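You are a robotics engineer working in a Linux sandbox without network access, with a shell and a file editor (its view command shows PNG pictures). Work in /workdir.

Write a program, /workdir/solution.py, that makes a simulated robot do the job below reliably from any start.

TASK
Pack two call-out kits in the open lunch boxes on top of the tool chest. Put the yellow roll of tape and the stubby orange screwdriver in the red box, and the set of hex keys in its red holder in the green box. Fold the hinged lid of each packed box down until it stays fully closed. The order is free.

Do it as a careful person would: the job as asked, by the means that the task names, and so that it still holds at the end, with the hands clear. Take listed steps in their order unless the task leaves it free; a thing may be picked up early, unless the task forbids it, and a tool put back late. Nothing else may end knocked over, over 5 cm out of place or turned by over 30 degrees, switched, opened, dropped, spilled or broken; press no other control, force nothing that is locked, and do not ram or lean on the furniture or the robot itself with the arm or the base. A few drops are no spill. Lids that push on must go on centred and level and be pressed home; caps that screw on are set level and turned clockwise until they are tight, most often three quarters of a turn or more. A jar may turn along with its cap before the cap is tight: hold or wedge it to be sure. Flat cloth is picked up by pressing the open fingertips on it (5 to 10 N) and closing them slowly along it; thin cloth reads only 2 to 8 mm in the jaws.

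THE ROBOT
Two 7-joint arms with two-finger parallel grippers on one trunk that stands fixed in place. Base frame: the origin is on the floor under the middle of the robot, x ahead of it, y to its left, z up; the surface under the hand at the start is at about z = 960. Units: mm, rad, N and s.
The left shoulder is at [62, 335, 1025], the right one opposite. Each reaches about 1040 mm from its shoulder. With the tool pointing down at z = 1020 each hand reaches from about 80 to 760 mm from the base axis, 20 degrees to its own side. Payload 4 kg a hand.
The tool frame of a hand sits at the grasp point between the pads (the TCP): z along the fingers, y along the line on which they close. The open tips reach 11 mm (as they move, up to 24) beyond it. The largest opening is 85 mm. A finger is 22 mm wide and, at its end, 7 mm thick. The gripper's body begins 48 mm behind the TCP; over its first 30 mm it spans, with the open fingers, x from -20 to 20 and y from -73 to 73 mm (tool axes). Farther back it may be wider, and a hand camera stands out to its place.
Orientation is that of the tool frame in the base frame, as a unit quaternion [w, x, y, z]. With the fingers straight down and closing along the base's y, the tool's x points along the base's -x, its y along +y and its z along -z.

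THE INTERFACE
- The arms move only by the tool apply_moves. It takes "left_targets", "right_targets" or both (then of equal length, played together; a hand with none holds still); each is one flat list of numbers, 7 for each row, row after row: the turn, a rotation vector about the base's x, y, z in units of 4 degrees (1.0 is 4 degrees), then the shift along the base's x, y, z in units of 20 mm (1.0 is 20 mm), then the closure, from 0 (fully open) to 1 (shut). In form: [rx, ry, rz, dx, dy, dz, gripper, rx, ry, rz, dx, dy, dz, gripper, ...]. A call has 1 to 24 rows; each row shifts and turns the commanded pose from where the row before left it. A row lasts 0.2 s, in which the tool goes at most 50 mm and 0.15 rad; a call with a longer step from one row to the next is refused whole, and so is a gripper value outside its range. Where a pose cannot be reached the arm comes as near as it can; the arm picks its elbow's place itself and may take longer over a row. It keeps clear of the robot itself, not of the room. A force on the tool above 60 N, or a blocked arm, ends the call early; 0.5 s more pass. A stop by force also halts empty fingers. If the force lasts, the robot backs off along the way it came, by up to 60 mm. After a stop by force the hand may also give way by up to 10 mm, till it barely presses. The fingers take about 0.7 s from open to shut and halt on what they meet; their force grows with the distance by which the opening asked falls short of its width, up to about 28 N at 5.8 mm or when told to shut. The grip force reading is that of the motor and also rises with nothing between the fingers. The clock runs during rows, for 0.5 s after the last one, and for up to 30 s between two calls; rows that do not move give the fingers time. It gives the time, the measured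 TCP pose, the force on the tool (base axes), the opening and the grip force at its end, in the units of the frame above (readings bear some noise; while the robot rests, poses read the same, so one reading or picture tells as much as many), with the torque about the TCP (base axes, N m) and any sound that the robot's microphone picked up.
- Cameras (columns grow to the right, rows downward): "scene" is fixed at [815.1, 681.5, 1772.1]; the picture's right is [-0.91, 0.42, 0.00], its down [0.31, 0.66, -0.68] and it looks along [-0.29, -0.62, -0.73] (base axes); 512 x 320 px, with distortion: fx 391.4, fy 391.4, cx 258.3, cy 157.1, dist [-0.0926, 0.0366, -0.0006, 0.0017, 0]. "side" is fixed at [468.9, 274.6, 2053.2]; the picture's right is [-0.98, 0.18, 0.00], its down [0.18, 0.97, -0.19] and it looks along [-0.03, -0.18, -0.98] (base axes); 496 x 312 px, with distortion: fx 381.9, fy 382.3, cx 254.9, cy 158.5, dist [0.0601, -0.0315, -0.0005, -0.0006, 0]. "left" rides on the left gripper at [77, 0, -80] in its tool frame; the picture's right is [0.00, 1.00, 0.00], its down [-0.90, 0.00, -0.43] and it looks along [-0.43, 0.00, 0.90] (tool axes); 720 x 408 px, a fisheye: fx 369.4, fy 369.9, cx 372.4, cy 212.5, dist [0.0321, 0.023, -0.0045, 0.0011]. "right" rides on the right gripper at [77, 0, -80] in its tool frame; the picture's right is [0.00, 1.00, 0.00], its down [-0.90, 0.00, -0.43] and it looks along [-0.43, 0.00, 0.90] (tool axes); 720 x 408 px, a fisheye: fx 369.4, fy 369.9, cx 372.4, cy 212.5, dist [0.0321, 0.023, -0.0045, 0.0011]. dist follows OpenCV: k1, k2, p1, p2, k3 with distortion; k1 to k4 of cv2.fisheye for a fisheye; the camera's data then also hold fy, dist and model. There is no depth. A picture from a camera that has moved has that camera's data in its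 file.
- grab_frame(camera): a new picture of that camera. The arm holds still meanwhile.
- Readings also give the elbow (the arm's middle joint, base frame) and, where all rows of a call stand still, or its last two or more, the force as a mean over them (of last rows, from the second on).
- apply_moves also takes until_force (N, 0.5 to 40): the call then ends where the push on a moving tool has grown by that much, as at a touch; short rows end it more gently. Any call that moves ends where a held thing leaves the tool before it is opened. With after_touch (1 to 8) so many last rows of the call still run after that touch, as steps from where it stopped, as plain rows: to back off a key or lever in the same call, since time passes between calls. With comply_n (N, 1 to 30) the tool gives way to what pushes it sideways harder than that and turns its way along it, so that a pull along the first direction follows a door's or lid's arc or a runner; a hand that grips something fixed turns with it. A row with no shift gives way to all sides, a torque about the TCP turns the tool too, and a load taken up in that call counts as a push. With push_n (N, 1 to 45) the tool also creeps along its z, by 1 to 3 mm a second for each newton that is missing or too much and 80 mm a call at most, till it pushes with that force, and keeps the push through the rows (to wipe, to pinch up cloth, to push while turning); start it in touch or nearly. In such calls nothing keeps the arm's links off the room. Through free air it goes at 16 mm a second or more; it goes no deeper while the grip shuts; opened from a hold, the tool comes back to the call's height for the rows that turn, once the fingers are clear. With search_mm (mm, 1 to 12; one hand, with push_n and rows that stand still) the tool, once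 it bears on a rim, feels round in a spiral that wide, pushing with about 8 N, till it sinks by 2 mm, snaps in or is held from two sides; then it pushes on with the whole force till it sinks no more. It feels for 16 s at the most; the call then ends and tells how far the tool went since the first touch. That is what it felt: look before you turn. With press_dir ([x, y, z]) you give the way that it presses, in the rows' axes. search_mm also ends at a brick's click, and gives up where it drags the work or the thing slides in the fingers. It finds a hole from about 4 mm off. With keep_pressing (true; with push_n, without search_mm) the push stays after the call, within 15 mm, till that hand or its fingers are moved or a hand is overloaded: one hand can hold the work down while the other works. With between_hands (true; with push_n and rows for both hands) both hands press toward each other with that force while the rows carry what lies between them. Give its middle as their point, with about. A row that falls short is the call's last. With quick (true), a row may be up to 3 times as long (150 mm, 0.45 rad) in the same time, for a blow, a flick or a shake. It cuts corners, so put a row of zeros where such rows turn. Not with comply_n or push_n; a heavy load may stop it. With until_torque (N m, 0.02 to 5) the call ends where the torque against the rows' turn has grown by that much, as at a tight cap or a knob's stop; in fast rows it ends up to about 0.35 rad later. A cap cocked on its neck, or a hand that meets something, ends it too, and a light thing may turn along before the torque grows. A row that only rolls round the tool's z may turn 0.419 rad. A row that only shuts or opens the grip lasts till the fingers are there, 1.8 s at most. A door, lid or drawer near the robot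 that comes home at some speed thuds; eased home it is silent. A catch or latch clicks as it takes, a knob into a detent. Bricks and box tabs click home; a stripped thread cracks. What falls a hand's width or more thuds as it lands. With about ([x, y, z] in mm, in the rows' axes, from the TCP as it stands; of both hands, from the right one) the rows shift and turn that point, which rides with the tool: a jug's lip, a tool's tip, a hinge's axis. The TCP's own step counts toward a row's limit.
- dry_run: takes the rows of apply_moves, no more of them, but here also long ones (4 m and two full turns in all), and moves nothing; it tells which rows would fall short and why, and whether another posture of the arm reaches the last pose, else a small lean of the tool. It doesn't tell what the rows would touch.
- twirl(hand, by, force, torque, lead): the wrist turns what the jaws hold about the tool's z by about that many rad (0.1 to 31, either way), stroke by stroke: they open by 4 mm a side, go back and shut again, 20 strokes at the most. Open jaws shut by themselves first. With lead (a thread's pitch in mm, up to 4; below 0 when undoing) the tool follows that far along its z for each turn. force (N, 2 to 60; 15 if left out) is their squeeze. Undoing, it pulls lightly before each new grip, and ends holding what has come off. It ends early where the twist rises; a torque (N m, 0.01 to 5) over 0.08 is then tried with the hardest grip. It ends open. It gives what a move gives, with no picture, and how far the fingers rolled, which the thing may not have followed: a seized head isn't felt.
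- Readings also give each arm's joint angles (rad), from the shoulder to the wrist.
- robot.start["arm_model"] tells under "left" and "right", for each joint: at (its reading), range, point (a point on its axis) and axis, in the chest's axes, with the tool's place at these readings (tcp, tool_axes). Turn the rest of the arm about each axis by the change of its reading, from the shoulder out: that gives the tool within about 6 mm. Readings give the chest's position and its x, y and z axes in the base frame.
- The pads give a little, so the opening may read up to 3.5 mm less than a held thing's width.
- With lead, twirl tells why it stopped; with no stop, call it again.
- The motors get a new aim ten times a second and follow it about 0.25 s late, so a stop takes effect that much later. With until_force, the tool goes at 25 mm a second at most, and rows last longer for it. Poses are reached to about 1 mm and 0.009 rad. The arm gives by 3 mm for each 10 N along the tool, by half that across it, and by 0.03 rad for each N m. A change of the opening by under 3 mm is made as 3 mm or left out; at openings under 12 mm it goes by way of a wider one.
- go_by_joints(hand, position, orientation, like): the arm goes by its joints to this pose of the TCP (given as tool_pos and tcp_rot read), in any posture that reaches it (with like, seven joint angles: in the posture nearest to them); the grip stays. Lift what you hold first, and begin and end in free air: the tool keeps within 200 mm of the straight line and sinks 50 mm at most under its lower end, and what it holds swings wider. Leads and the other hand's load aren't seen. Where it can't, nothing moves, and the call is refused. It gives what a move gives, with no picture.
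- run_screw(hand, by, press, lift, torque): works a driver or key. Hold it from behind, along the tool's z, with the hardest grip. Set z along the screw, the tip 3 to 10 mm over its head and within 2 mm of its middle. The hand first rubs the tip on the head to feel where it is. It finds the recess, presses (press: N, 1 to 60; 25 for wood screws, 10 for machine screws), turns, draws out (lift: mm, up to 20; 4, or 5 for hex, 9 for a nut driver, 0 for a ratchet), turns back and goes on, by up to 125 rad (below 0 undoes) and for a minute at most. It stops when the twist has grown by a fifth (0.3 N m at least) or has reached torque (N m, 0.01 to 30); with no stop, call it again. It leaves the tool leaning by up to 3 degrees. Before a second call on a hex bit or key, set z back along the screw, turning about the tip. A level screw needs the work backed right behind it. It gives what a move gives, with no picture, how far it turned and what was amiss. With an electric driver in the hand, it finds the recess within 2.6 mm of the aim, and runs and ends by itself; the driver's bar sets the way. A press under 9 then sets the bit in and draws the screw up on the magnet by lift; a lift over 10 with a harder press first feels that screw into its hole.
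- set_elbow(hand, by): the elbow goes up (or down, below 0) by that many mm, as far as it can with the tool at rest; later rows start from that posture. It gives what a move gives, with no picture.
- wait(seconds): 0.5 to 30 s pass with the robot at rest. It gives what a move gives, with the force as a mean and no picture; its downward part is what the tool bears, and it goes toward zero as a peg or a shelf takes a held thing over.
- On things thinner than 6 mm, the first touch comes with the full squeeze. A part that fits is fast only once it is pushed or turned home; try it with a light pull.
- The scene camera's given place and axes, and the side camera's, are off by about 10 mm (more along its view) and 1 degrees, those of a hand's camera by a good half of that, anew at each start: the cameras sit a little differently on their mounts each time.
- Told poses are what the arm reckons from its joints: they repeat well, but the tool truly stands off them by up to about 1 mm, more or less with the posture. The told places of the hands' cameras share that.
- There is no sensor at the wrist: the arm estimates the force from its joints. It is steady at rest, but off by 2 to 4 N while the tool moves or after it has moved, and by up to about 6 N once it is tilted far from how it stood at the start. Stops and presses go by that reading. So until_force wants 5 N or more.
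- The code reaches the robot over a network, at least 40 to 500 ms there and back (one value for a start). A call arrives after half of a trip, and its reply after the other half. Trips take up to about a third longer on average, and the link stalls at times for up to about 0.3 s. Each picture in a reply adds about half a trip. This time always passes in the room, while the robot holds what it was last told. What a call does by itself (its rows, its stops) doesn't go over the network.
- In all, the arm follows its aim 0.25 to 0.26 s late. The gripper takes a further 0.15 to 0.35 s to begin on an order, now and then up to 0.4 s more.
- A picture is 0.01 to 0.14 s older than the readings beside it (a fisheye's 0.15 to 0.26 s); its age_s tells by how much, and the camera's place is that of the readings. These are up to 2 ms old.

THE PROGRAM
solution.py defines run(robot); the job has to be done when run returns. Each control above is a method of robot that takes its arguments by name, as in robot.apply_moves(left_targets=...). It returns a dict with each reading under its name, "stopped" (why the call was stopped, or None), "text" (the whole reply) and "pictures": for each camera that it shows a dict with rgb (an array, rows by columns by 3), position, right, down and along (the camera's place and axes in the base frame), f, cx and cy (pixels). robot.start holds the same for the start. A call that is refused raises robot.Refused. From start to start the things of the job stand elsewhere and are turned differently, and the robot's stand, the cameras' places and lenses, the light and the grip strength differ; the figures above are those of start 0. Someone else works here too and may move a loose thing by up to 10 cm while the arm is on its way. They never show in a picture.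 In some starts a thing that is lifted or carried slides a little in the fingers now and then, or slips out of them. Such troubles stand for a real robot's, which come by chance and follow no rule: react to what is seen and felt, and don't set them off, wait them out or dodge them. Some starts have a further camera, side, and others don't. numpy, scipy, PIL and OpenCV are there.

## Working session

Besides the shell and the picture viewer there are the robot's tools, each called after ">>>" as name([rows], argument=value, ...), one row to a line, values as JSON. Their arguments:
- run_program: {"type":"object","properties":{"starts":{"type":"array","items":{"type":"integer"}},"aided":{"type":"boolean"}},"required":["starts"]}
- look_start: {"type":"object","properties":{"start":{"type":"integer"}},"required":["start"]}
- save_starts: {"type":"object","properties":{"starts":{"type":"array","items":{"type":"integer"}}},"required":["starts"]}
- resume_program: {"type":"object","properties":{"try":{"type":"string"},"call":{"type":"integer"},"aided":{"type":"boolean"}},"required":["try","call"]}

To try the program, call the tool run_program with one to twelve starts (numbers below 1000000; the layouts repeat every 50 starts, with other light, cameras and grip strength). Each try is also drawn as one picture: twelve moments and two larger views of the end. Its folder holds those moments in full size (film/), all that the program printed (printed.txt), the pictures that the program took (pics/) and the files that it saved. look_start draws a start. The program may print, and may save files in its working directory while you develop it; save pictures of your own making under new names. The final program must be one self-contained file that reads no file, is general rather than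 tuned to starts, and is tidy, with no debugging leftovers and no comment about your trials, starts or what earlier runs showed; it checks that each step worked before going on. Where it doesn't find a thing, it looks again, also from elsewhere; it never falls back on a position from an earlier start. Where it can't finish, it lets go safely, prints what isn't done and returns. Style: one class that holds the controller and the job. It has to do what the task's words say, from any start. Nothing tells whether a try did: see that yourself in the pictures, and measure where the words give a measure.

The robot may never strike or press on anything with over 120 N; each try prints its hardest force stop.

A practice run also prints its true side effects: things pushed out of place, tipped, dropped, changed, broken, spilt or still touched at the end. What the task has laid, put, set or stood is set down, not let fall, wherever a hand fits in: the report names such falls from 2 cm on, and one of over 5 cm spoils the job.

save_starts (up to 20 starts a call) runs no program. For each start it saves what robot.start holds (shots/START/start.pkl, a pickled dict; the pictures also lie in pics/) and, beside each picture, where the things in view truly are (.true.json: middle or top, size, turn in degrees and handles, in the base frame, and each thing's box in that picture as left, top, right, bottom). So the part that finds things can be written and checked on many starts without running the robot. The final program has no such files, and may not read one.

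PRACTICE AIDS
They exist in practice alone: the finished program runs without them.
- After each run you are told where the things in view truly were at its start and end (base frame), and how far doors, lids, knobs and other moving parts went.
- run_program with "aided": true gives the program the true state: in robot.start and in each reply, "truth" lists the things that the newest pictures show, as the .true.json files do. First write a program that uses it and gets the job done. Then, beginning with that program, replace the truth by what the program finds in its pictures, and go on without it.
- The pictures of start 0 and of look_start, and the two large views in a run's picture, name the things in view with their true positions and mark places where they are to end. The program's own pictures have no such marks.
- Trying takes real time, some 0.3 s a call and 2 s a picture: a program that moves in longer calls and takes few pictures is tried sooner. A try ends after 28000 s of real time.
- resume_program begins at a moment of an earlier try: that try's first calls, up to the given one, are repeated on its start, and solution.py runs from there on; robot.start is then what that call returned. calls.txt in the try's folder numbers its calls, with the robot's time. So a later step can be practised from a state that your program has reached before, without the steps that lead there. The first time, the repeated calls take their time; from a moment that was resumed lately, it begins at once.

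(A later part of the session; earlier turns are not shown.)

```bash
cd /workdir/dev; sed -n 420,900p packer.py
```

```text
    @staticmethod
    def apart(poses, pose, shape):
        """About how far the shape's points lie apart between the poses."""
        gap = np.linalg.norm(poses[..., :3, 3] - pose[:3, 3], axis=-1)
        spin = np.linalg.norm(poses[..., :3, 0] - pose[:3, 0], axis=-1)
        return gap + shape.radius * spin * (shape.symmetry < 24)

    def mat_spots(self, step, margin):
        """Positions all over the chest's top."""
        x, y = combos(*[np.arange(margin - half, half - margin + 1, step) for half in CHEST])
        return self.chest.pose @ shift(x, y)

    def find_chest(self, views):
        sights = [(view, self.cover(view, self.chest)) for view in views]
        x, y, yaw = combos(np.arange(450, 780, 8), np.arange(-160, 161, 8), np.array([-4, 0, 4]) * DEG)
        poses, shape = shift(x, y, MAT) @ turn(z=yaw), self.chest.shape
        score = self.rough_scores(shape.marks[:120], poses, sights)
        pose, score, _ = self.polish(shape, poses[score.argmax()], sights)
        if score > 0.4:
            self.chest.pose, self.chest.lost = pose, False

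    def find_small(self, thing, views):
        """Searches the whole top for an item or the socket."""
        sights = [(view, self.cover(view, thing)) for view in views]
        solids = self.solids(other for other in [self.chest] + self.things if other is not thing and not other.lost)
        spots = self.mat_spots(8, 12)
        spots[:, 2, 3] = self.support(spots[:, 0, 3], spots[:, 1, 3])
        spots = spots[self.distance(spots[:, :3, 3] + (0, 0, 22), solids) > 8]
        matches = [(None, 0, 0, thing.shape)]
        for shape in thing.shapes:
            matches += [(*match, shape) for match in self.candidates(shape, sights, spots, 150, 8)
                        if self.ball_room(match[0], self.item_balls(shape), solids).min() > -7]
        pose, score, shown, shape = max(matches, key=lambda match: (
            match[1] * ramp(match[2], -0.7, 0.8) - match[3].least) / (1 - match[3].least))
        thing.lost = score < shape.least or shown < 0.5
        if not thing.lost:
            thing.pose, thing.shape = pose, shape
        self.note("search", thing.name, score, shown, None if pose is None else pose[:3, 3])

    def track_small(self, thing, views, measure):
        """Checks an item or the socket where it was last seen, and searches if it is gone.

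        Its pose is measured anew only on request, as a chance view may be a poor one.
        """
        if not thing.lost:
            sights = [(view, self.cover(view, thing)) for view in views]
            pose, score, shown = self.polish(thing.shape, thing.pose, sights)
            self.note("track", thing.name, score, shown, pose[:3, 3], measure)
            if shown < 0.6 or not measure and score > thing.shape.least / 2:
                return
            if score > thing.shape.least:
                thing.pose = pose
                return
        self.find_small(thing, views)

    # ------------------------------------------------------------------ box outlines

    def box_parts(self, angle):
        """Corners of the convex parts of a box: its base and its lid, as one part if that is down."""
        base, lid = (np.vstack([outline(*BOX, z, inset) for z, inset in rings])
                     for rings in (BOX_RINGS, LID_RINGS))
        parts = base, moved(self.lid_pose(angle), lid)
        return parts if angle > 15 * DEG else [np.vstack(parts)]

    @staticmethod
    def silhouette(eye, parts):
        """Points on the outline of convex parts: two corners and a share between them."""
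        def flat(points, basis):
            local = (points - eye) @ basis
            return np.float32(local[:, :2] / np.maximum(local[:, 2:], 1) * 400), local[:, 2]

        hulls, first = [], 0
        for part in parts:
            along = part.mean(0) - eye
            along /= np.linalg.norm(along)
            across = np.cross(along, (1, 0.01, 0))
            across /= np.linalg.norm(across)
            basis = np.c_[across, np.cross(along, across), along]
            points, depth = flat(part, basis)
            order = cv2.convexHull(points, returnPoints=False)[:, 0]
            if depth.min() > 10:
                hulls.append((basis, points[order], order + first))
            first += len(part)
        corners, samples = np.vstack(parts), [np.zeros((0, 3))]
        for basis, _, order in hulls:
            rows = []
            for i, j in zip(order, np.roll(order, -1)):
                count = int(np.linalg.norm(corners[i] - corners[j]) / 8 + 0.7)
                rows += [(i, j, (k + 0.5) / count) for k in range(count)]
            rows = np.array(rows)
            points = KitPacker.between(corners, rows)
            for other, hull, _ in hulls:
                if other is not basis:
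                    rows = rows[[cv2.pointPolygonTest(hull, (float(u), float(v)), True) < -8 * 400 / abs(depth)
                                 for (u, v), depth in zip(*flat(points, other))]]
            samples.append(rows)
        return np.vstack(samples)

    @staticmethod
    def between(corners, rows):
        first, second = corners[rows[:, 0].astype(int)], corners[rows[:, 1].astype(int)]
        return first + rows[:, 2:] * (second - first)

    def edges(self, view, cover, colour, parts, window):
        """Looks across a box's expected outline for the edge of its colour."""
        corners = np.vstack(parts)
        rows = self.silhouette(self.camera(view)[:3, 3], parts)
        pixels, distance = self.project(view, self.between(corners, rows))
        visible = self.in_sight(view, cover, pixels, distance)[0]
        rows, pixels = rows[visible], pixels[visible]
        per_mm = np.clip(view.picture["f"] / distance[visible], 0.8, 3)[:, None]
        tangent = self.project(view, self.between(corners, rows + (0, 0, 0.01)))[0] - pixels
        normal = tangent[:, ::-1] * (1, -1) / np.linalg.norm(tangent, axis=1, keepdims=True)
        offsets = np.arange(-window - 3, window + 3.1, 0.5)
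        probes = pixels[:, None] + offsets[:, None] * (normal * per_mm)[:, None]
        tint, inside = (map_coordinates(np.float32(layer), probes.T[::-1], order=1, cval=np.nan).T
                        for layer in view.tint[colour])
        offsets = offsets[6:-6]
        fall = np.where((inside[:, :-12] > 0.5) & (inside[:, 12:] < 0.5), tint[:, 4:-8] - tint[:, 8:-4], 0)
        peak = (fall * np.exp(-0.5 * (offsets / window) ** 2)).argmax(1)
        top = fall[np.arange(len(peak)), peak]
        weight = np.maximum(fall - top[:, None] / 2, 0) * (np.abs(offsets - offsets[peak, None]) < 2.6)
        offset = weight @ offsets / (weight.sum(1) + 1e-6)
        found = top > 6
        return SimpleNamespace(counts=(len(rows), found.sum(), (inside.max(1) < 0.5).sum()),
                               rows=rows[found], normal=(normal / per_mm)[found],
                               pixels=(pixels + offset[:, None] * normal * per_mm)[found])

    def fit_boxes(self, boxes, views, windows, lid_spread, calibrate=False):
        """Fits poses and lids (and the cameras' mounts) to the outlines in the views.

        Gives how many outline points were in sight, were found, and were far from any of the colour.
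        """
        covers = [[self.cover(view, box) for view in views] for box in boxes]
        starts = [(box.pose, box.shape.angle) for box in boxes]
        values = np.zeros(4 * len(boxes))
        spread = np.tile([20, 20, 20, lid_spread], len(boxes))
        if calibrate:
            values = np.concatenate([values, *self.mount.values()])
            spread = np.concatenate([spread, np.tile([5, 5, 5, 10, 10, 10], 2)])

        def assume(values):
            if calibrate:
                self.mount = dict(zip(SIDE, values[-12:].reshape(2, 6)))
            changes = values[:4 * len(boxes)].reshape(-1, 4)
            return [(pose @ shift(x, y) @ turn(z=spin / 100), angle + lid / 100)
                    for (pose, angle), (x, y, spin, lid) in zip(starts, changes)]

        def parts(values):
            return [[moved(pose, part) for part in self.box_parts(angle)]
                    for pose, angle in assume(values)]

        def misses(values):
            result = []
            for shape, row in zip(parts(values), seen):
                for view, edge in zip(views, row):
                    pixels = self.project(view, self.between(np.vstack(shape), edge.rows))[0]
                    result.append(((pixels - edge.pixels) * edge.normal).sum(1))
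            return np.concatenate(result)

        for window in windows:
            seen = [[self.edges(view, cover, box.colour, shape, window)
                     for view, cover in zip(views, row)]
                    for box, shape, row in zip(boxes, parts(values), covers)]
            miss = misses(values)
            slope = np.stack([misses(values + 1e-3 * unit) - miss for unit in np.eye(len(values))], 1) / 1e-3
            step = np.zeros(len(values))
            for _ in range(4):
                weighted = slope.T / (1 + (4 * (miss + slope @ step) / window) ** 2)
                step = -np.linalg.solve(weighted @ slope + np.diag(spread ** -2),
                                        weighted @ miss + values / spread ** 2)
            values = values + step
        for box, (pose, angle) in zip(boxes, assume(values)):
            box.pose, box.shape = pose, self.box_shape(box.colour, angle)
        return np.sum([edge.counts for row in seen for edge in row], axis=0)

    def find_box(self, box, views, calibrate=False):
        """Searches the whole top for a box, first with its lid as it was last seen."""
        sights = [(view, self.cover(view, box)) for view in views]
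        mount = self.mount
        fits = [(0.65, True, box.pose, box.shape, mount)]
        for angle in sorted((0, 35 * DEG, 70 * DEG, LID_OPEN), key=lambda angle: abs(angle - box.shape.angle)):
            shape = self.box_shape(box.colour, angle)
            for pose, _, _ in self.candidates(shape, sights, self.mat_spots(20, 50), 500, 10)[:4]:
                box.pose, box.shape, self.mount = pose, shape, mount
                expected, found, _ = self.fit_boxes([box], views, (30, 20, 14, 8, 5, 4),
                                                    1.0 if calibrate else 10.0, calibrate)
                fits.append((found / (expected + 20), False, box.pose, box.shape, self.mount))
            if max(fit[0] for fit in fits) > 0.8:
                break
        score, box.lost, box.pose, box.shape, self.mount = max(fits, key=lambda fit: fit[0])
        self.note("search", box.name, score, box.shape.angle / DEG)

    def track_box(self, box, views):
        """Checks a box where it was last seen, and searches if it is gone."""
        if not box.lost:
            pose, shape = box.pose, box.shape
            expected, found, blank = self.fit_boxes([box], views, (10, 6, 4), 0.3)
            self.note("track", box.name, expected, found, blank, box.pose[:3, 3], box.shape.angle / DEG)
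            if found > max(0.7 * expected, 24):
                return
            box.pose, box.shape = pose, shape
            if blank < 0.15 * expected + 8:
                return
        self.find_box(box, views)

    # ------------------------------------------------------------------ the arms' shape

    def tool(self, hand):
        w, x, y, z = self.state[hand + "_tcp_rot"]
        return shift(*self.state[hand + "_tool_pos"]) @ turn(*Rotation.from_quat([x, y, z, w]).as_rotvec())

    def gap(self, hand):
        return self.state[hand + "_finger_gap"]

    @staticmethod
    def tip(gap):
        """How far the fingertips reach beyond the TCP at an opening."""
        return 24.3 - 57 * (1 - np.sqrt(1 - ((gap / 2 - 5) / 57) ** 2))

    def hand_balls(self, gap):
        """The hand as balls in the tool's frame (x, y, z, radius), those of the pads first."""
        tip, y = self.tip(gap), gap / 2
        finger = [(x, y + 3.7, tip - back, 3.7) for back in (3.7, 12) for x in (-7.5, 0, 7.5)]
        finger += [(x, y + r, tip - back, r) for back, r in ((22, 5), (33, 6.5)) for x in (-5.5, 5.5)]
        links = [(x, side, z, r) for x in (-6, 6) for side, z, r in (
            (y + 16, tip - 52, 15), (y * 0.6 + 30, tip / 2 - 60, 16), (45 + 0.16 * y, -72, 18))]
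        rest = [(0, 18, -70, 24), (-44, 10, -89, 17), (-44, 10, -106, 17), (58, 28, -150, 24)]
        paired = np.array(finger + links + rest)
        paired = np.stack([paired, paired * (1, -1, 1, 1)], 1).reshape(-1, 4)
        single = [(0, 0, z, 41) for z in range(-100, -251, -30)]
        single += [(0, 0, -280, 48), (0, 0, -HAND, 56), (83, 0, -92, 28), (55, 0, -108, 15), (58, 0, -150, 24)]
        return np.vstack([paired, single])

    def arm_now(self, hand):
        """Balls that cover a hand and its forearm as they stand."""
        tool, balls = self.tool(hand), self.hand_balls(self.gap(hand))
        forearm = np.linspace((tool @ (0, 0, -HAND, 1))[:3], self.state[hand + "_elbow"], 6)[1:]
        return np.vstack([np.c_[moved(tool, balls[:, :3]), balls[:, 3] + 2], np.c_[forearm, np.full(5, 52)]])

    def posture(self, hand, poses):
        """Joint angles that reach the poses with the elbow up, the elbows, and the arm's span."""
        arm = poses[:, :3, 3] - HAND * poses[:, :3, 2] - self.shoulder[hand]
        span = np.linalg.norm(arm, axis=1)
        heading = np.arctan2(arm[:, 1], arm[:, 0])
        bend = np.arccos(np.clip((span ** 2 - UPPER_ARM ** 2 - FOREARM ** 2) / (2 * UPPER_ARM * FOREARM), -1, 1))
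        lean = (np.arctan2(np.hypot(arm[:, 0], arm[:, 1]), arm[:, 2])
                - np.arctan2(FOREARM * np.sin(bend), UPPER_ARM + FOREARM * np.cos(bend)))
        forearm = turn(z=heading) @ turn(y=lean + bend)
        wrist, side = forearm.swapaxes(1, 2) @ poses, SIDE[hand]
        joints = np.c_[-side * heading, lean, 0 * lean, bend,
                       side * np.arctan2(wrist[:, 1, 2], wrist[:, 0, 2]),
                       np.arccos(np.clip(wrist[:, 2, 2], -1, 1)),
                       side * np.arctan2(-wrist[:, 2, 1], wrist[:, 2, 0])]
        return joints, forearm[:, :3, 2], span

    def strain(self, hand, poses):
        """The cost of coming near the end of the arm's reach or of a joint's range."""
        joints, _, span = self.posture(hand, poses)
        spent = np.c_[(span - 680) / 48, (joints[:, 3] - 2.1) / 0.3, (np.abs(joints[:, 4]) - 1.2) / 0.8,
                      (joints[:, 5] - 1.7) / 0.28, (0.6 - joints[:, 5]) / 0.4, (np.abs(joints[:, 6]) - 1.7) / 0.9]
        upright = 2 * np.maximum(0.15 - joints[:, 1], 0)
        return 2 * (np.maximum(spent, 0) ** 3).sum(1) + upright + BARRED * (spent > 1).any(1)

    def bearing(self, hand, x, y):
        return turn(z=np.arctan2(y - self.shoulder[hand][1], x - self.shoulder[hand][0]))

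    def to_poses(self, hand, coords):
        """Poses from x, y, z, the tool's outward and sideways lean, and its roll."""
        x, y, z, outward, sideways, roll = np.transpose(coords)
        return shift(x, y, z) @ self.bearing(hand, x, y) @ turn(sideways, -outward) @ DOWN @ turn(z=roll)

    def to_coords(self, hand, pose):
        local = self.bearing(hand, *pose[:2, 3]).T @ pose
        level = np.hypot(*local[:2, 2]) + 1e-9
        outward, sideways = local[:2, 2] * np.arctan2(level, -local[2, 2]) / level
        rest = (turn(sideways, -outward) @ DOWN).T @ local
        return np.r_[pose[:3, 3], outward, sideways, np.arctan2(rest[1, 0], rest[0, 0])]

    @staticmethod
    def station(hand, spot):
        x, y, z, heading, tilt, roll = np.multiply(spot, (1, SIDE[hand], 1, SIDE[hand] * DEG, DEG, SIDE[hand] * DEG))
        return shift(x, y, z) @ turn(z=heading) @ turn(y=-tilt) @ DOWN @ turn(z=roll)

    # ------------------------------------------------------------------ clearance

    @staticmethod
    def solids(things):
        """The slabs of the things, each with the pose of its owner."""
        return [(thing.pose, slab) for thing in things if thing.pose is not None for slab in thing.shape.slabs]

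    def obstacles(self, hand, ignored):
        """All that a hand can run into, but for one thing; the other hand counts as parked."""
        parked = self.station(OTHER[hand], PARK), self.slab(shift(z=-370), 105, 105, 105, 395, edge=60)
        return self.solids(thing for thing in [self.chest] + self.things if thing is not ignored) + [parked]

    @staticmethod
    def distance(points, solids):
        """Signed distance of each point from the nearest solid."""
        flat_points = np.float32(points).reshape(-1, 3).T
        nearest = np.full(flat_points.shape[1], 1000, np.float32)
        for owner, slab in solids:
            inverse = np.float32(np.linalg.inv(owner @ slab.pose))
            x, y, z = inverse[:3, :3] @ flat_points + inverse[:3, 3:]
            x, y = np.abs(x) - (slab.a - slab.corner), np.abs(y) - (slab.b - slab.corner)
            out = np.sqrt(np.maximum(x, 0) ** 2 + np.maximum(y, 0) ** 2) + np.minimum(np.maximum(x, y), 0)
            out -= slab.corner
            if slab.wall:
                out = np.abs(out + slab.wall / 2) - slab.wall / 2
            edge = np.float32(slab.edge) * (z > slab.height / 2)
            out, up = out + edge, np.maximum(z - slab.height, -z) + edge
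            gap = np.sqrt(np.maximum(out, 0) ** 2 + np.maximum(up, 0) ** 2) + np.minimum(np.maximum(out, up), 0)
            nearest = np.minimum(nearest, gap - edge)
        return nearest.reshape(points.shape[:-1])

    def ball_room(self, poses, balls, solids):
        """Distance from the solids of each ball, as each pose carries it."""
        return self.distance(moved(poses, balls[:, :3]), solids) - balls[:, 3]

    def hand_room(self, hand, poses, gap, solids):
        """Distance of hand and forearm from the solids and, but for the pads, from the mat."""
        balls = self.hand_balls(gap)
        points = moved(poses, balls[:, :3])
        wrist = poses[:, :3, 3] - HAND * poses[:, :3, 2]
        forearm = wrist[:, None] - self.posture(hand, poses)[1][:, None] * np.array([[70], [140], [210]])
        points, radius = np.concatenate([points, forearm], 1), np.r_[balls[:, 3], [56] * 3]
        over_mat = (points[:, PADS:, 2] - radius[PADS:]).min(1) - MAT
        return np.minimum((self.distance(points, solids) - radius).min(1), over_mat)

    def pinches(self, poses, width, opening, solids):
        """Whether the fingers would meet one of the solids as they close on an item."""
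        swept = np.vstack([self.hand_balls(gap)[:FINGERS] for gap in (width, (width + opening) / 2)])
        return self.ball_room(poses, swept, solids).min(-1) < 1

    @staticmethod
    def item_balls(shape):
        """Balls along the upper and lower outline of an item."""
        balls = []
        for slab in shape.slabs:
            radius = min(5, slab.b)
            for z in (radius, slab.height - radius):
                points = moved(slab.pose, around(slab.a, slab.b, slab.corner, z, radius, 11))
                balls.append(np.c_[points, np.full(len(points), radius)])
        return np.vstack(balls)

    def inside(self, item, box):
        """Whether all of an item lies within the walls of a box."""
        space = [(box.pose, self.slab(shift(z=-100), *BOX, 300))]
        return self.ball_room(item.pose, self.item_balls(item.shape) * (1, 1, 1, 0), space).max() < 0

    # ------------------------------------------------------------------ planning

    def approaches(self, hand, poses, costs, gap, solids, item=None, item_poses=None):
        """Adds to the costs that of the best straight way out from each pose; gives those ways too.

        An item, at one of its poses for each, has to come out along with the hand.
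        """
        total, ways = np.full(len(poses), np.inf), np.zeros((len(poses), 3))
        costs = costs + self.strain(hand, poses) + sum(3 * (offset(poses, pose) < 25) for pose in self.failed)
        chosen = np.flatnonzero(costs < BARRED)
        if not len(chosen):
            return total, ways
        room = self.hand_room(hand, poses[chosen], gap, solids)
        best = np.argsort(costs[chosen] + risk(room))[:24]
        chosen, room = chosen[best], room[best]
        for slant in (0, 0.5, 1):
            way = (0, 0, 1 - slant) - slant * poses[chosen, :3, 2]
            way *= HOVER / np.linalg.norm(way, axis=1, keepdims=True)
            rises = shift(*(np.linspace(1 / 6, 1, 6)[:, None, None] * way).T.swapaxes(1, 2))
            along = rises @ poses[chosen]
            rooms = np.minimum(room, self.hand_room(hand, along.reshape(-1, 4, 4), gap, solids).reshape(6, -1))
            risks = risk(rooms) + BARRED * (rooms < 0.5)
            if item:
                risks += risk(self.ball_room(rises @ item_poses[chosen], self.item_balls(item.shape), solids).min(2))
            for count, penalty in ((6, 0), (3, 2)):
                cost = (costs[chosen] + self.strain(hand, along[count - 1]) + risks[:count].max(0)
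                        + penalty + 0.05 * slant)
                better = cost < total[chosen]
                total[chosen[better]], ways[chosen[better]] = cost[better], way[better] * count / 6
        return total, ways

    def grasps(self, hand, item):
        """Ways to take hold of an item, the best first.

        The hand may tilt between the pads and, on a long item, sway a little round it.
        """
        shape, solids = item.shape, self.obstacles(hand, item)
        yaws, sways = (np.arange(0, 360, 15), [0]) if shape.symmetry == 24 else ([0, 180], [0, -9, 9, -18, 18])
        yaw, sway, tilt, hold = combos(np.radians(yaws), np.radians(sways),
                                       np.radians([-30, -20, -10, 0, 10, 20, 28, 36, 44]), shape.holds)
        lowest = 4 + 11 * np.abs(np.sin(tilt)) + 26 * np.abs(np.sin(sway))     # middle of the fingertips
        depth = np.maximum(6, (shape.height / 2 - lowest) / np.cos(tilt))
        grips = (shift(hold, 0, lowest + depth * np.cos(tilt)) @ turn(z=yaw) @ turn(y=-tilt)
                 @ DOWN @ shift(z=depth - self.tip(shape.width)))
        reaches = shift(z=shape.height / 2) @ turn(x=sway) @ shift(z=-shape.height / 2) @ grips
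        costs = 1.5 * tilt ** 2 + 5 * np.abs(sway) + (np.abs(hold - shape.holds[0]) / 20) ** 2
        kinds = np.c_[tilt, hold, yaw * (shape.symmetry < 24)]
        options = []
        for kind in np.unique(tilt):
            part = np.flatnonzero(tilt == kind)
            for opening in {min(shape.width + 2 * margin, WIDE) for margin in (4, 9, 16)}:
                slack = (opening - shape.width - shape.height * np.abs(sway[part])) / 2
                poses = item.pose @ reaches[part]
                cost = costs[part] + risk(slack + 3) + BARRED * self.pinches(poses, shape.width, opening, solids)
                cost, ways = self.approaches(hand, poses, cost, opening, solids, item,
                                             np.tile(item.pose, (len(part), 1, 1)))
                options += [SimpleNamespace(hand=hand, item=item, cost=c, reach=reaches[i], grip=grips[i], way=way,
                                            opening=opening, kind=tuple(kinds[i]))
                            for i, c, way in zip(part, cost, ways) if c < BARRED]
        return sorted(options, key=lambda option: option.cost)

    def spots(self, hand, item, half):
        """Poses in which an item can be set down, and their costs.

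        half is 0 for all of its box, 1 or -1 for one end of it, and None for the mat.
        """
        box = item.box
        if half is None:
            poses = (self.mat_spots(35, 70)[:, None] @ turn(z=np.arange(12) * np.pi / 6)).reshape(-1, 4, 4)
            poses = poses[self.support(poses[:, 0, 3], poses[:, 1, 3]) == MAT]
            costs = np.linalg.norm(poses[:, :2, 3] - (520, 0.5 * box.pose[1, 3]), axis=1) / 100
        else:
            x, y, yaw = combos(np.array([46, 56, 66]) * half if half else np.arange(-66, 67, 11),
                               np.arange(-30, 21, 10), np.arange(24) * np.pi / 12)
            poses, costs = box.pose @ shift(x, y, BOX_FLOOR) @ turn(z=yaw), np.zeros(len(x))
        room = self.ball_room(poses, self.item_balls(item.shape), self.obstacles(hand, item)).min(1)
        free = room > (3 if half is not None else 20)
        return poses[free], (costs + risk(room))[free]

    def best_place(self, hand, item, grip, spots):
        """The best of the spots for an item held in this way."""
        poses, costs = spots
        if not len(poses):
            return SimpleNamespace(cost=np.inf)
        costs = costs + 0.1 * np.abs(self.posture(hand, poses @ grip)[0][:, 6])
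        cost, ways = self.approaches(hand, poses @ grip, costs, item.shape.width + 10,
                                     self.obstacles(hand, item), item, poses)
        best = cost.argmin()
        return SimpleNamespace(cost=cost[best], pose=poses[best], way=ways[best])

    def best_transfer(self, grasps, half):
        """The cheapest pair of a grasp and a place that goes with it."""
        best, places, spots = SimpleNamespace(cost=BARRED), {}, {}
        for grasp in grasps:
            if grasp.cost >= best.cost:
                break
            hand, item, key = grasp.hand, grasp.item, (grasp.hand, grasp.kind)
            if hand not in spots:
                spots[hand] = self.spots(hand, item, half)
            if key not in places:
                places[key] = self.best_place(hand, item, grasp.grip, spots[hand])
            if grasp.cost + places[key].cost < best.cost:
                best = SimpleNamespace(cost=grasp.cost + places[key].cost, grasp=grasp, half=half,
                                       place=places[key])
        return best

    def plan_packing(self, items, aside=False):
        """The easiest item to pack next, or else to set aside for a new grasp.

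        The first of two items for a box leaves one end of it free.
        """
        grasps = {item.name: sorted((grasp for hand in SIDE for grasp in self.grasps(hand, item)),
                                    key=lambda grasp: grasp.cost) for item in items}
        if aside:
            return cheapest(self.best_transfer(options, None) for options in grasps.values())
        plans = []
        for box in self.boxes:
            names = [item.name for item in items if item.box is box]
            if len(names) == 1:
                plans.append(self.best_transfer(grasps[names[0]], 0))
            elif names:
                splits = [[self.best_transfer(grasps[name], half * end) for name, end in zip(names, (1, -1))]
                          for half in (1, -1)]
                plans += min(splits, key=lambda pair: sum(plan.cost for plan in pair))
        return cheapest(plans)

    def touching(self, poses, way, solids):
        """Backs the shut hand out of solids along a way until it just touches them.

        Gives the poses, the room of each ball, the points that touch and the normals there.
        """
```

```bash
cd /workdir/dev; sed -n 900,1412p packer.py
```

```text
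        """
        balls, share = self.hand_balls(0), np.ones(len(poses))
        for step in 0.5 ** np.arange(1, 8):
            nearer = shift(*np.outer(way, share - step)) @ poses
            share -= step * (self.ball_room(nearer, balls, solids).min(1) > 0)
        poses = shift(*np.outer(way, share)) @ poses
        room = self.ball_room(poses, balls, solids)
        contact = moved(poses, balls[:, :3])[np.arange(len(poses)), room.argmin(1)]
        ahead, behind = (self.distance(contact[:, None] + step * np.eye(3), solids) for step in (0.5, -0.5))
        return poses, room, contact, ahead - behind

    def fingers_on(self, hand, spot, outward, sideways, roll):
        """Poses in which the lowest point of the shut fingers is at a spot."""
        poses = self.to_poses(hand, np.c_[np.tile(spot, (len(roll), 1)), outward, sideways, roll])
        pads = moved(poses, self.hand_balls(0)[:PADS, :3])
        lowest = pads[np.arange(len(roll)), pads[..., 2].argmin(1)] - (0, 0, 3.7)
        return shift(*(spot - lowest).T) @ poses

    def plan_stroke(self, hand, item, way):
        """A stroke of the shut fingers that pushes an item along a level way."""
        others, ahead = self.obstacles(hand, item), way / np.linalg.norm(way)
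        outward, sideways, roll = np.radians(combos(range(-10, 61, 10), range(-50, 51, 10), range(-135, 136, 15)))
        middle = (item.pose @ (item.shape.holds[0], 0, 5, 1))[:3]
        poses, room, _, normal = self.touching(self.fingers_on(hand, middle, outward, sideways, roll),
                                               -90 * ahead, self.solids([item]))
        costs = (outward ** 2 + sideways ** 2 + 0.1 * np.abs(roll) + 20 * (1 + normal @ ahead) ** 2
                 + risk(room[:, FINGERS:].min(1)) + self.strain(hand, shift(*way) @ poses))
        for share in (0.3, 0.6, 1):
            costs += risk(self.hand_room(hand, shift(*share * way) @ poses, 0, others))
        starts, ends = shift(*-6 * ahead) @ poses, shift(*way - 6 * ahead) @ poses
        costs, ways_in = self.approaches(hand, starts, costs, 0, self.obstacles(hand, None))
        pushed = [(shift(*way) @ item.pose, slab) for slab in item.shape.slabs]
        costs, ways_out = self.approaches(hand, ends, costs, 0, others + pushed)
        i = costs.argmin()
        return SimpleNamespace(cost=costs[i], hand=hand, item=item, way=way, hover=shift(*ways_in[i]) @ starts[i],
                               start=starts[i], end=shift(*way) @ poses[i], exit=[ends[i], shift(*ways_out[i]) @ ends[i]])

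    def plan_pushing(self, item):
        """The easiest push that brings a hemmed-in item to where it can be grasped."""
        start, best = item.pose, SimpleNamespace(cost=BARRED)
        balls, solids = self.item_balls(item.shape), self.solids(
            thing for thing in [self.chest] + self.things if thing is not item)
        for heading, length in zip(*combos(np.radians(item.shape.pushes), (20, 45, 75, 120))):
            way = length * (start @ turn(z=heading))[:3, 0]
            room = self.ball_room(shift(*np.outer(way, np.linspace(0, 1, 8))) @ start, balls, solids).min(1)
            if room.min() < min(room[0], 8) - 2:
                continue
            plan = cheapest(self.plan_stroke(hand, item, way) for hand in SIDE)
            if plan.cost < best.cost:
                item.pose = shift(*way) @ start
                plan.cost += min([grasp.cost for hand in SIDE for grasp in self.grasps(hand, item)] + [BARRED])
                item.pose, best = start, cheapest([best, plan])
        return best

    def lid_touches(self, hand, box, trials, others):
        """Judges ways to lay the shut fingers against the back of a lid.

        A trial is x and y on the lid, and the tool's outward lean, sideways lean and roll.
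        Gives costs, the poses at the touch, those just clear of it, and the points that touch.
        """
        angle, balls = box.shape.angle, self.hand_balls(0)
        lid, solids = box.pose @ self.lid_pose(angle), [(box.pose, slab) for slab in self.lid_slabs(angle)]
        tips = moved(lid, np.c_[trials[:, :2], np.full(len(trials), LID_HEIGHT)])
        poses = self.to_poses(hand, np.c_[tips, trials[:, 2:]]) @ shift(z=4 - self.tip(0))
        poses, room, contact, normal = self.touching(poses, 64 * lid[:3, 2], solids)
        opening = np.cross(contact - (box.pose @ (0, *HINGE, 1))[:3], box.pose[:3, 0])
        square = (normal * opening).sum(1) / np.linalg.norm(opening, axis=1)
        overlap = -self.ball_room(poses, balls[:PADS], [(lid, self.slab(shift(z=-500), *BOX, 1000))]).min(1)
        clear = shift(*12 * normal.T) @ poses
        costs = (trials ** 2 @ (1e-4, 0, 0.5, 0.5, 0.03) + 6 * (1 - square) ** 2 + BARRED * (square < 0.35)
                 + risk(overlap - 8) + 0.3 * risk(room[:, PADS:].min(1)) + risk(room[:, FINGERS:].min(1) - 4)
                 + self.strain(hand, clear) + risk(self.hand_room(hand, clear, 0, others) - 10))
        return costs, poses, clear, contact

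    def plan_folding(self, hand, box):
        """An arc on which the shut fingers push a lid from behind until it goes on by itself."""
        others = self.obstacles(hand, box) + [(box.pose, box.shape.slabs[0])]
        low, high = np.array([(-100, -58, 0, -1.1, -2.5), (100, -15, 1.35, 1.1, 2.5)])
        trials = self.rng.uniform(low, high, (2500, 5))
        for spread in (0.1, 0.05):
            best = trials[np.argsort(self.lid_touches(hand, box, trials, others)[0])[:40]]
            trials = np.tile(best, (25, 1)) + spread * (high - low) * self.rng.normal(size=(1000, 5))
            trials = np.vstack([best, trials.clip(low, high)])
        costs, poses, clear, contacts = self.lid_touches(hand, box, trials, others)
        angles = np.linspace(box.shape.angle, LID_FALLS if box.shape.angle > LID_FALLS + 10 * DEG else 5 * DEG, 11)
        swings = [box.pose @ self.lid_pose(angle) @ np.linalg.inv(box.pose @ self.lid_pose(angles[0])) for angle in angles]
        lids = [[(box.pose, slab) for slab in self.lid_slabs(angle)] for angle in angles]
        body, best = self.hand_balls(0)[FINGERS:], SimpleNamespace(cost=BARRED)
        for rank, i in enumerate(np.argsort(costs)[:120]):
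            if costs[i] >= best.cost or rank > 20 and best.cost < EASY:
                break
            arc = shift(*(moved(np.array(swings), contacts[i:i + 1])[:, 0] - contacts[i]).T) @ poses[i]
            room = min(self.hand_room(hand, arc, 0, others).min(),
                       *(self.ball_room(arc[:k + 1], body, lid).min() for k, lid in enumerate(lids)))
            (entering,), (way_in,) = self.approaches(hand, clear[i:i + 1], 0, 0, others + lids[0])
            (leaving,), (way_out,) = self.approaches(hand, arc[-4:-3], 0, 0, others + lids[-1])
            cost = costs[i] + risk(room) + BARRED * (room < 1) + self.strain(hand, arc).max() + entering + leaving
            if cost < best.cost:
                best = SimpleNamespace(cost=cost, hand=hand, box=box, hover=shift(*way_in) @ clear[i],
                                       clear=clear[i], arc=arc, exit=[arc[-4], shift(*way_out) @ arc[-4]])
        return best

    def plan_pressing(self, hand, box):
        """A pose in which the shut fingers rest on the front of a closed lid."""
        outward, sideways, roll = np.radians(combos(range(0, 51, 10), (0, -20, 20), range(-90, 91, 45)))
        spot = (box.pose @ (0, -42, HINGE[1] + LID_HEIGHT, 1))[:3]
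        poses = self.fingers_on(hand, spot, outward, sideways, roll)
        costs = outward ** 2 + sideways ** 2 + 0.1 * np.abs(roll) + offset(self.tool(hand), poses[0]) / 500
        cost, ways = self.approaches(hand, shift(z=15) @ poses, costs, 0, self.obstacles(hand, None))
        best = cost.argmin()
        return SimpleNamespace(cost=cost[best], hand=hand, box=box, pose=poses[best],
                               hover=shift(*ways[best]) @ shift(z=15) @ poses[best])

    def options(self):
        """What could be done next, as pairs of an action and its plan, the most welcome first."""
        for box in self.boxes:
            if box.shut or box.lost or self.unpacked(box):
                continue
            if box.shape.angle < 10 * DEG:
                yield self.press, cheapest(self.plan_pressing(hand, box) for hand in SIDE)
            else:
                yield self.fold, cheapest(self.plan_folding(hand, box) for hand in SIDE)
        items = [item for item in self.unpacked(*self.boxes)
                 if not item.lost and not item.box.lost and item.box.shape.angle > LID_FALLS]
        if not items:
            return
        yield self.pick, self.plan_packing(items)
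        for item in items:
            plan = self.plan_pushing(item)
            plan.cost += 2
            yield self.push, plan
        plan = self.plan_packing(items, aside=True)
        plan.cost += 2 * EASY
        yield self.pick, plan

    def choose(self):
        """The first easy option, or else the cheapest one; no action if nothing can be done."""
        choices = [(None, SimpleNamespace(cost=BARRED))]
        for choice in self.options():
            choices.append(choice)
            if choice[1].cost < EASY:
                break
        return min(choices, key=lambda choice: choice[1].cost)

    def route(self, hand, start, goal, gap):
        """Poses, a row apart, on straight legs round all obstacles; a load stays low and over the chest."""
        item = self.held and self.held.item
        solids = self.obstacles(hand, item)
        balls = item and self.item_balls(item.shape)

        def judge(coords):
            poses = self.to_poses(hand, coords)
            room = self.hand_room(hand, poses, gap, solids)
            toll = 1 + self.strain(hand, poses)
            if item:
                load = poses @ np.linalg.inv(self.held.grip)
                room = np.minimum(room, self.ball_room(load, balls, solids).min(1))
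                spot = (np.linalg.inv(self.chest.pose) @ load)[:, :2, 3]
                toll += np.maximum(coords[:, 2] - MAT - 90, 0) / 30 + 3 * ramp((CHEST - np.abs(spot)).min(1), 70, 0)
            return toll + 2 * risk(room / 2.5) + BARRED * (room < 4), room

        def leg(i, j):
            return np.linspace(nodes[i], nodes[j], int(lengths[i, j] / 10) + 2)

        ends = np.array([self.to_coords(hand, start), self.to_coords(hand, goal)])
        exits = [self.to_coords(hand, pose) for end in (start, goal) for far in (40, 90, 150, 220)
                 for pose in (shift(z=far) @ end, end @ shift(z=-far))]
        count, low = 500, min(ends[:, 2].min(), MAT + (300 if self.chest.lost else 90))
        nodes = ends[0] + np.clip(self.rng.uniform(-0.25, 1.25, (count, 1)), 0, 1) * (ends[1] - ends[0])
        nodes += self.rng.normal(size=(count, 6)) * (90, 90, 0, 0.25, 0.2, 0.4) * self.rng.uniform(0, 1.5, (count, 1))
        nodes[:, 2] = low + (1320 - low) * self.rng.uniform(size=count) ** 2
        nodes = np.vstack([exits, nodes])
        nodes = np.vstack([ends, nodes[judge(nodes)[0] < 20][:100]])
        tolls, rooms = judge(nodes)
        lengths = np.linalg.norm((nodes[:, None] - nodes) * (1, 1, 1, 270, 270, 270), axis=-1)
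        first, second = np.triu_indices(len(nodes), 1)
        middles = judge((nodes[first] + nodes[second]) / 2)[0]
        tolls[:2] = 1
        costs = np.zeros_like(lengths)
        costs[first, second] = lengths[first, second] * (tolls[first] + 2 * middles + tolls[second]) / 4 + 25
        costs, known, legs = costs + costs.T, set(), [(0, 0)]
        while not known.issuperset(legs):       # a leg's true cost is found once it seems to be needed
            for i, j in set(legs) - known:
                costs[i, j] = costs[j, i] = lengths[i, j] * judge(leg(i, j))[0].mean() + 25
                known |= {(i, j), (j, i)}
            previous, path = dijkstra(costs, indices=0, return_predecessors=True)[1], [1]
            while path[0] != 0:
                path.insert(0, previous[path[0]])
            legs = list(zip(path, path[1:]))
        rows, least = [], np.inf
        for i, j in legs:
            coords = leg(i, j)
            room = judge(coords)[1]
            run = np.linspace(0, lengths[i, j], len(coords))
            pace = np.minimum(np.clip(room, 14, 28 if item else 40), 10 + 0.7 * np.minimum(run, run[::-1]))
            clock = np.r_[0, np.cumsum(np.diff(run) / pace[1:])]
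            ticks = np.linspace(0, clock[-1], int(clock[-1]) + 2)[1:]
            rows.append(np.stack([np.interp(ticks, clock, column) for column in coords.T], 1))
            least = min(least, room.min())
        self.note("route", hand, len(legs), sum(map(len, rows)), least, len(known))
        require(least > min(2, *rooms[:2] - 1), f"no free way for the {hand} hand")
        return self.to_poses(hand, np.vstack(rows))

    # ------------------------------------------------------------------ moving

    def command(self, control, **arguments):
        """Runs a control and keeps its readings; gives why it was stopped, if it was."""
        self.state = control(**arguments)
        self.clicks += "heard: click" in self.state["text"]
        if self.held:
            self.held.item.pose = self.tool(self.held.hand) @ np.linalg.inv(self.held.grip)
        return self.state["stopped"]

    def follow(self, hand, waypoints, step=42, **guard):
        """Takes a hand straight from pose to pose, so many mm a row; tells whether it got there."""
        poses = np.vstack([line(start, goal, step) for start, goal in zip([self.tool(hand), *waypoints], waypoints)])
        for first in range(0, len(poses), 24):
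            chain = np.vstack([[self.tool(hand)], poses[first:first + 24]])
            spins = Rotation.from_matrix(chain[1:, :3, :3] @ chain[:-1, :3, :3].swapaxes(1, 2)).as_rotvec()
            rows = np.c_[spins / (4 * DEG), np.diff(chain[:, :3, 3], axis=0) / 20,
                         np.full(len(spins), 1 - self.jaws[hand] / WIDE)]
            stopped = self.command(self.robot.apply_moves, **{hand + "_targets": rows.ravel().tolist()}, **guard)
            self.note("moved", hand, chain[-1])
            if stopped or offset(self.tool(hand), chain[-1]) > 8:
                self.check_load()
                return False
        return True

    def travel(self, hand, goal):
        """Takes a hand to a pose round all obstacles, once the other one is out of the way."""
        for arm, pose in ((OTHER[hand], self.station(OTHER[hand], PARK)), (hand, goal)):
            if offset(self.tool(arm), pose) > 4:
                require(self.follow(arm, self.route(arm, self.tool(arm), pose, self.gap(arm))),
                        f"the {arm} hand did not get where it was sent")

    def creep(self, hand, waypoints, setback, step=4, force=8):
        """Takes a hand slowly along a way on which it should not meet anything."""
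        if not self.follow(hand, waypoints, step, until_force=force):
            self.failed.append(waypoints[-1])
            raise RuntimeError(setback)

    def set_jaws(self, hand, opening):
        self.jaws[hand] = opening
        self.follow(hand, np.tile(self.tool(hand), (6, 1, 1)))

    def unfold(self, hand):
        """Parks a hand that is up in free air by its joints, with the elbow up."""
        pose = self.station(hand, PARK)
        x, y, z, w = Rotation.from_matrix(pose[:3, :3]).as_quat().tolist()
        self.command(self.robot.go_by_joints, hand=hand, position=pose[:3, 3].tolist(),
                     orientation=[w, x, y, z], like=self.posture(hand, pose[None])[0][0].tolist())

    # ------------------------------------------------------------------ looking

    def snap(self, *hands):
        """New views from the hands' cameras, taken at rest."""
        self.command(self.robot.wait, seconds=0.5)
        return [self.view(hand, self.robot.grab_frame(camera=hand)["pictures"][hand]) for hand in hands]

    def exposed(self):
        """The small things that are neither in a hand nor under a lid."""
        return [item for item in self.items if not (self.held and self.held.item is item)
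                and (item.box.shape.angle > LID_FALLS or self.unpacked(item.box))] + [self.socket]

    def survey(self):
        """Looks at the whole top with each hand, from more places if that was not enough before."""
        self.surveys += 1
        views = self.first_views
        for hand in sorted(SIDE, key=lambda hand: -offset(self.tool(hand), self.station(hand, PARK))):
            for spot in LOOKOUTS + MORE_LOOKOUTS * (self.surveys > 1):
                self.travel(hand, self.station(hand, spot))
                views = views + self.snap(hand)
        if any(thing.pose is None for thing in [self.chest] + self.boxes):
            self.find_chest(views)
            require(not self.chest.lost, "the tool chest was not found")
            for box in self.boxes:
                self.find_box(box, views, calibrate=True)
                if abs(box.shape.angle - LID_OPEN) < 8 * DEG:
                    box.shape = self.box_shape(box.colour, LID_OPEN)
            require(not any(box.lost for box in self.boxes), "a lunch box was not found")
            self.fit_boxes(self.boxes, views, (10, 6, 4, 3), 1.0, calibrate=True)
            self.find_chest(views)
        self.first_views = []
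        self.update(views, self.things)

    def observe(self, *watched):
        self.update(self.snap(*SIDE), watched)

    def update(self, views, watched):
        """Checks where all things are and measures the watched ones; what lies in a box moves with it."""
        for box in self.boxes:
            before = box.pose
            contents = [thing for thing in self.items if not thing.lost and self.inside(thing, box)
                        and not (self.held and self.held.item is thing)]
            self.track_box(box, views)
            for thing in contents:
                thing.pose = box.pose @ np.linalg.inv(before) @ thing.pose
        for thing in self.exposed():
            self.track_small(thing, views, any(thing is other for other in watched))
        self.note("observed", views)

    # ------------------------------------------------------------------ the job

    def check_load(self):
        """Notices when a held item is no longer between the fingers."""
        if self.held:
            self.command(self.robot.wait, seconds=0.6)
            if self.gap(self.held.hand) < 15:
                item, self.held = self.held.item, None
                item.pose, item.lost, item.dropped = None, True, True
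                require(False, f"the {item.name} slipped out of the fingers")

    def way_is_free(self, hand, pose, way, gap, item):
        poses = shift(*np.outer(way, np.linspace(0, 1, 8))) @ pose
        return self.hand_room(hand, poses, gap, self.obstacles(hand, item)).min() > 0

    def withdraw(self):
        """Backs a hand that is down among the things out by the way planned for that."""
        while self.exit:
            hand, pose = self.exit[0]
            self.follow(hand, [pose], 10)
            self.exit.pop(0)

    def pick(self, plan):
        """Takes an item, looking at it again on the way down, and lifts it."""
        grasp = plan.grasp
        hand, item, planned, shape = grasp.hand, grasp.item, grasp.item.pose, grasp.item.shape
        self.note("picking", item.name, hand, plan.half, grasp.cost, plan.place.cost,
                  np.degrees(grasp.kind[0]), np.degrees(np.arcsin(grasp.reach[2, 1])), grasp.kind[1], grasp.opening, grasp.way)
        self.set_jaws(hand, grasp.opening)
        self.travel(hand, shift(*grasp.way) @ planned @ grasp.reach)
        self.exit = [(hand, self.tool(hand))]
        for share in (0.45, 0):
            self.observe(item)
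            require(not item.lost and item.shape is shape and offset(item.pose, planned) < 10,
                    f"the {item.name} is not where it was")
            goal = item.pose @ grasp.reach
            require(self.way_is_free(hand, goal, grasp.way, grasp.opening, item)
                    and not self.pinches(goal, shape.width, grasp.opening, self.obstacles(hand, item)),
                    f"something is in the way round the {item.name}")
            self.creep(hand, [shift(*share * grasp.way) @ goal], f"the fingers met something near the {item.name}")
        self.set_jaws(hand, 0)
        self.note("gripped", item.name, self.gap(hand))
        gripped = any(abs(self.gap(hand) - way.width) < 7 for way in item.shapes)
        if not gripped:
            self.failed.append(self.tool(hand))
            self.set_jaws(hand, grasp.opening)
        require(gripped, f"the fingers did not close on the {item.name}")
        self.held = SimpleNamespace(hand=hand, item=item, grip=grasp.grip, half=plan.half, tries=0)
        self.exit = [(hand, shift(*grasp.way) @ self.tool(hand))]
        self.withdraw()

    def put(self):
        """Sets the held item down by touch, in its box or else on the mat, and looks at it there."""
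        hand, item, grip, half = self.held.hand, self.held.item, self.held.grip, self.held.half
        box, planned = item.box, item.box.pose
        place = self.best_place(hand, item, grip, self.spots(hand, item, half))
        if box.lost and self.held.tries or place.cost >= BARRED or self.held.tries > 2:
            half, place = None, self.best_place(hand, item, grip, self.spots(hand, item, None))
        require(place.cost < BARRED, f"there is no room to set the {item.name} down")
        self.held.tries += 1
        self.note("putting", item.name, half, place.cost, place.way)
        self.travel(hand, shift(*place.way) @ place.pose @ grip)
        self.observe()
        goal = place.pose @ grip
        if half is not None:
            require(not box.lost and offset(box.pose, planned) < 8, f"the {box.name} is not where it was")
            goal = box.pose @ np.linalg.inv(planned) @ goal
        require(self.way_is_free(hand, goal, place.way, self.gap(hand), item),
                f"something is where the {item.name} was to go")
        self.exit = [(hand, shift(*place.way) @ goal)]
        if self.follow(hand, [shift(*10 * place.way / place.way[2]) @ goal], 4, until_force=8):
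            self.follow(hand, [shift(z=-6) @ goal], 1.5, until_force=7)
        height = self.tool(hand)[2, 3] - goal[2, 3]
        self.note("touched", height)
        if height > 14:
            self.failed.append(goal)
            raise RuntimeError(f"the {item.name} met something on its way down")
        self.held, item.pose, item.dropped = None, goal @ np.linalg.inv(grip), False
        self.set_jaws(hand, item.shape.width + 10)
        self.withdraw()
        self.observe(item)

    def push(self, plan):
        """Slides an item out into the open with the shut fingers."""
        hand, item, planned = plan.hand, plan.item, plan.item.pose
        self.note("pushing", item.name, hand, plan.cost, plan.way, np.degrees(self.to_coords(hand, plan.start)[3:]))
        self.set_jaws(hand, 0)
        self.travel(hand, plan.hover)
        self.exit = [(hand, plan.hover)]
        self.observe()
        require(not item.lost and offset(item.pose, planned) < 5, f"the {item.name} is not where it was")
        self.creep(hand, [plan.start], f"the fingers met something beside the {item.name}")
        self.exit.insert(0, (hand, plan.start))
        self.creep(hand, [plan.end], f"the {item.name} did not slide", force=12)
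        item.pose = shift(*plan.way) @ planned
        self.exit = [(hand, pose) for pose in plan.exit]
        self.withdraw()
        self.observe(item)

    def reach_lid(self, plan):
        """Brings the shut fingers near a lid; gives how its box has shifted since the plan was made."""
        box, planned = plan.box, plan.box.pose
        self.set_jaws(plan.hand, 0)
        self.travel(plan.hand, plan.hover)
        angle, unpacked = box.shape.angle, len(self.unpacked(box))
        self.observe()
        require(not box.lost and offset(box.pose, planned) < 8 and abs(box.shape.angle - angle) < 5 * DEG
                and len(self.unpacked(box)) == unpacked, f"the {box.name} is not as it was")
        self.exit = [(plan.hand, plan.hover)]
        return box.pose @ np.linalg.inv(planned)

    def fold(self, plan):
        """Pushes a lid along its arc; if its catch is not heard, looks where the lid has ended up."""
        hand, box = plan.hand, plan.box
        self.note("folding", box.name, hand, plan.cost, np.degrees(self.to_coords(hand, plan.clear)[3:]))
        correction, clicks = self.reach_lid(plan), self.clicks
        self.creep(hand, [correction @ plan.clear], f"the fingers met something behind the {box.name}", 5, 10)
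        self.creep(hand, correction @ plan.arc, f"the lid of the {box.name} did not give way", 42, 15)
        self.exit = [(hand, correction @ pose) for pose in plan.exit]
        self.withdraw()
        box.clicked = self.clicks > clicks
        box.shape, box.lost = self.box_shape(box.colour, 0), not box.clicked
        self.observe()

    def press(self, plan):
        """Presses a lid home; it is shut if its catch has clicked or it stays at a shut lid's height."""
        hand, box = plan.hand, plan.box
        self.note("pressing", box.name, hand, plan.cost)
        goal, clicks = self.reach_lid(plan) @ plan.pose, self.clicks
        if self.follow(hand, [shift(z=15) @ goal], 5, until_force=10):
            self.follow(hand, [shift(z=-14) @ goal], 1.5, until_force=10 if box.clicked else 25)
        height = self.tool(hand)[2, 3] - goal[2, 3]
        self.withdraw()
        box.clicked = box.clicked or self.clicks > clicks
        self.note("pressed", height, box.clicked, box.shape.angle / DEG)
        box.shut = bool(-10 < height < (4 if box.clicked else -3))
        require(box.shut, f"the lid of the {box.name} did not go home")

    def unpacked(self, *boxes):
        """The items for these boxes that are not in them, or that fell in rather than being set down."""
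        return [item for item in self.items for box in boxes if item.box is box
                and (item.lost or item.dropped or box.pose is None or not self.inside(item, box))]

    def step(self):
        """Does the next part of the job that the state of things calls for; tells if there was one."""
        if self.held:
            self.put()
            return True
        missing = {thing.name for thing in self.things if thing.lost}
        if missing - self.missing:
            self.surveys = 0
        self.missing = missing
        action, plan = (None, None) if missing and self.surveys < 2 else self.choose()
        if action:
            self.surveys = self.surveys if missing else 0
            action(plan)
        elif self.surveys < 2:
            self.survey()
        elif any(item.dropped for item in self.items):
            for item in self.items:     # what fell into its box and cannot be taken up again stays there
                item.dropped = False
        else:
            return False
        return True

    def attempt(self, action, *arguments):
        """Runs an action; gives its result, or None after a setback, which it prints."""
        try:
            return action(*arguments)
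        except (RuntimeError, self.robot.Refused) as setback:
            print(f"Setback: {setback}.")
            return None

    def let_go(self):
        """Lowers what is still held until it rests on something, and releases it there."""
        if self.held:
            hand, item = self.held.hand, self.held.item
            self.exit = [(hand, self.tool(hand))]
            self.follow(hand, [shift(z=MAT - 6 - item.pose[2, 3]) @ self.tool(hand)], 3, until_force=7)
            self.held, item.lost = None, True
            self.set_jaws(hand, item.shape.width + 10)
            self.withdraw()

    def recover(self):
        self.withdraw()
        if all(box.pose is not None for box in self.boxes):
            self.observe()

    def run(self):
        """Works until both boxes are shut or nothing more can be done, then takes the hands clear."""
        self.first_views = [self.view(hand, self.state["pictures"][hand]) for hand in SIDE]
        for hand in ("right", "left", "right"):
            if offset(self.tool(hand), self.station(hand, PARK)) > 10:
                self.attempt(self.unfold, hand)
        for _ in range(MOST_STEPS):
            went_on = self.attempt(self.step)
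            if went_on is None:
                self.attempt(self.recover)
            elif not went_on or all(box.shut for box in self.boxes):
                break
        self.attempt(self.let_go)
        for hand in SIDE:
            self.attempt(self.travel, hand, self.station(hand, PARK))
        undone = [f"the {item.name} is not in the {item.box.name}" for item in self.unpacked(*self.boxes)]
        undone += [f"the {box.name} is not shut" for box in self.boxes if not box.shut]
        print("Not done: " + "; ".join(undone) + "." if undone else "Both kits are packed and shut.")

    def note(self, *a): pass


def run(robot):
    KitPacker(robot).run()
```

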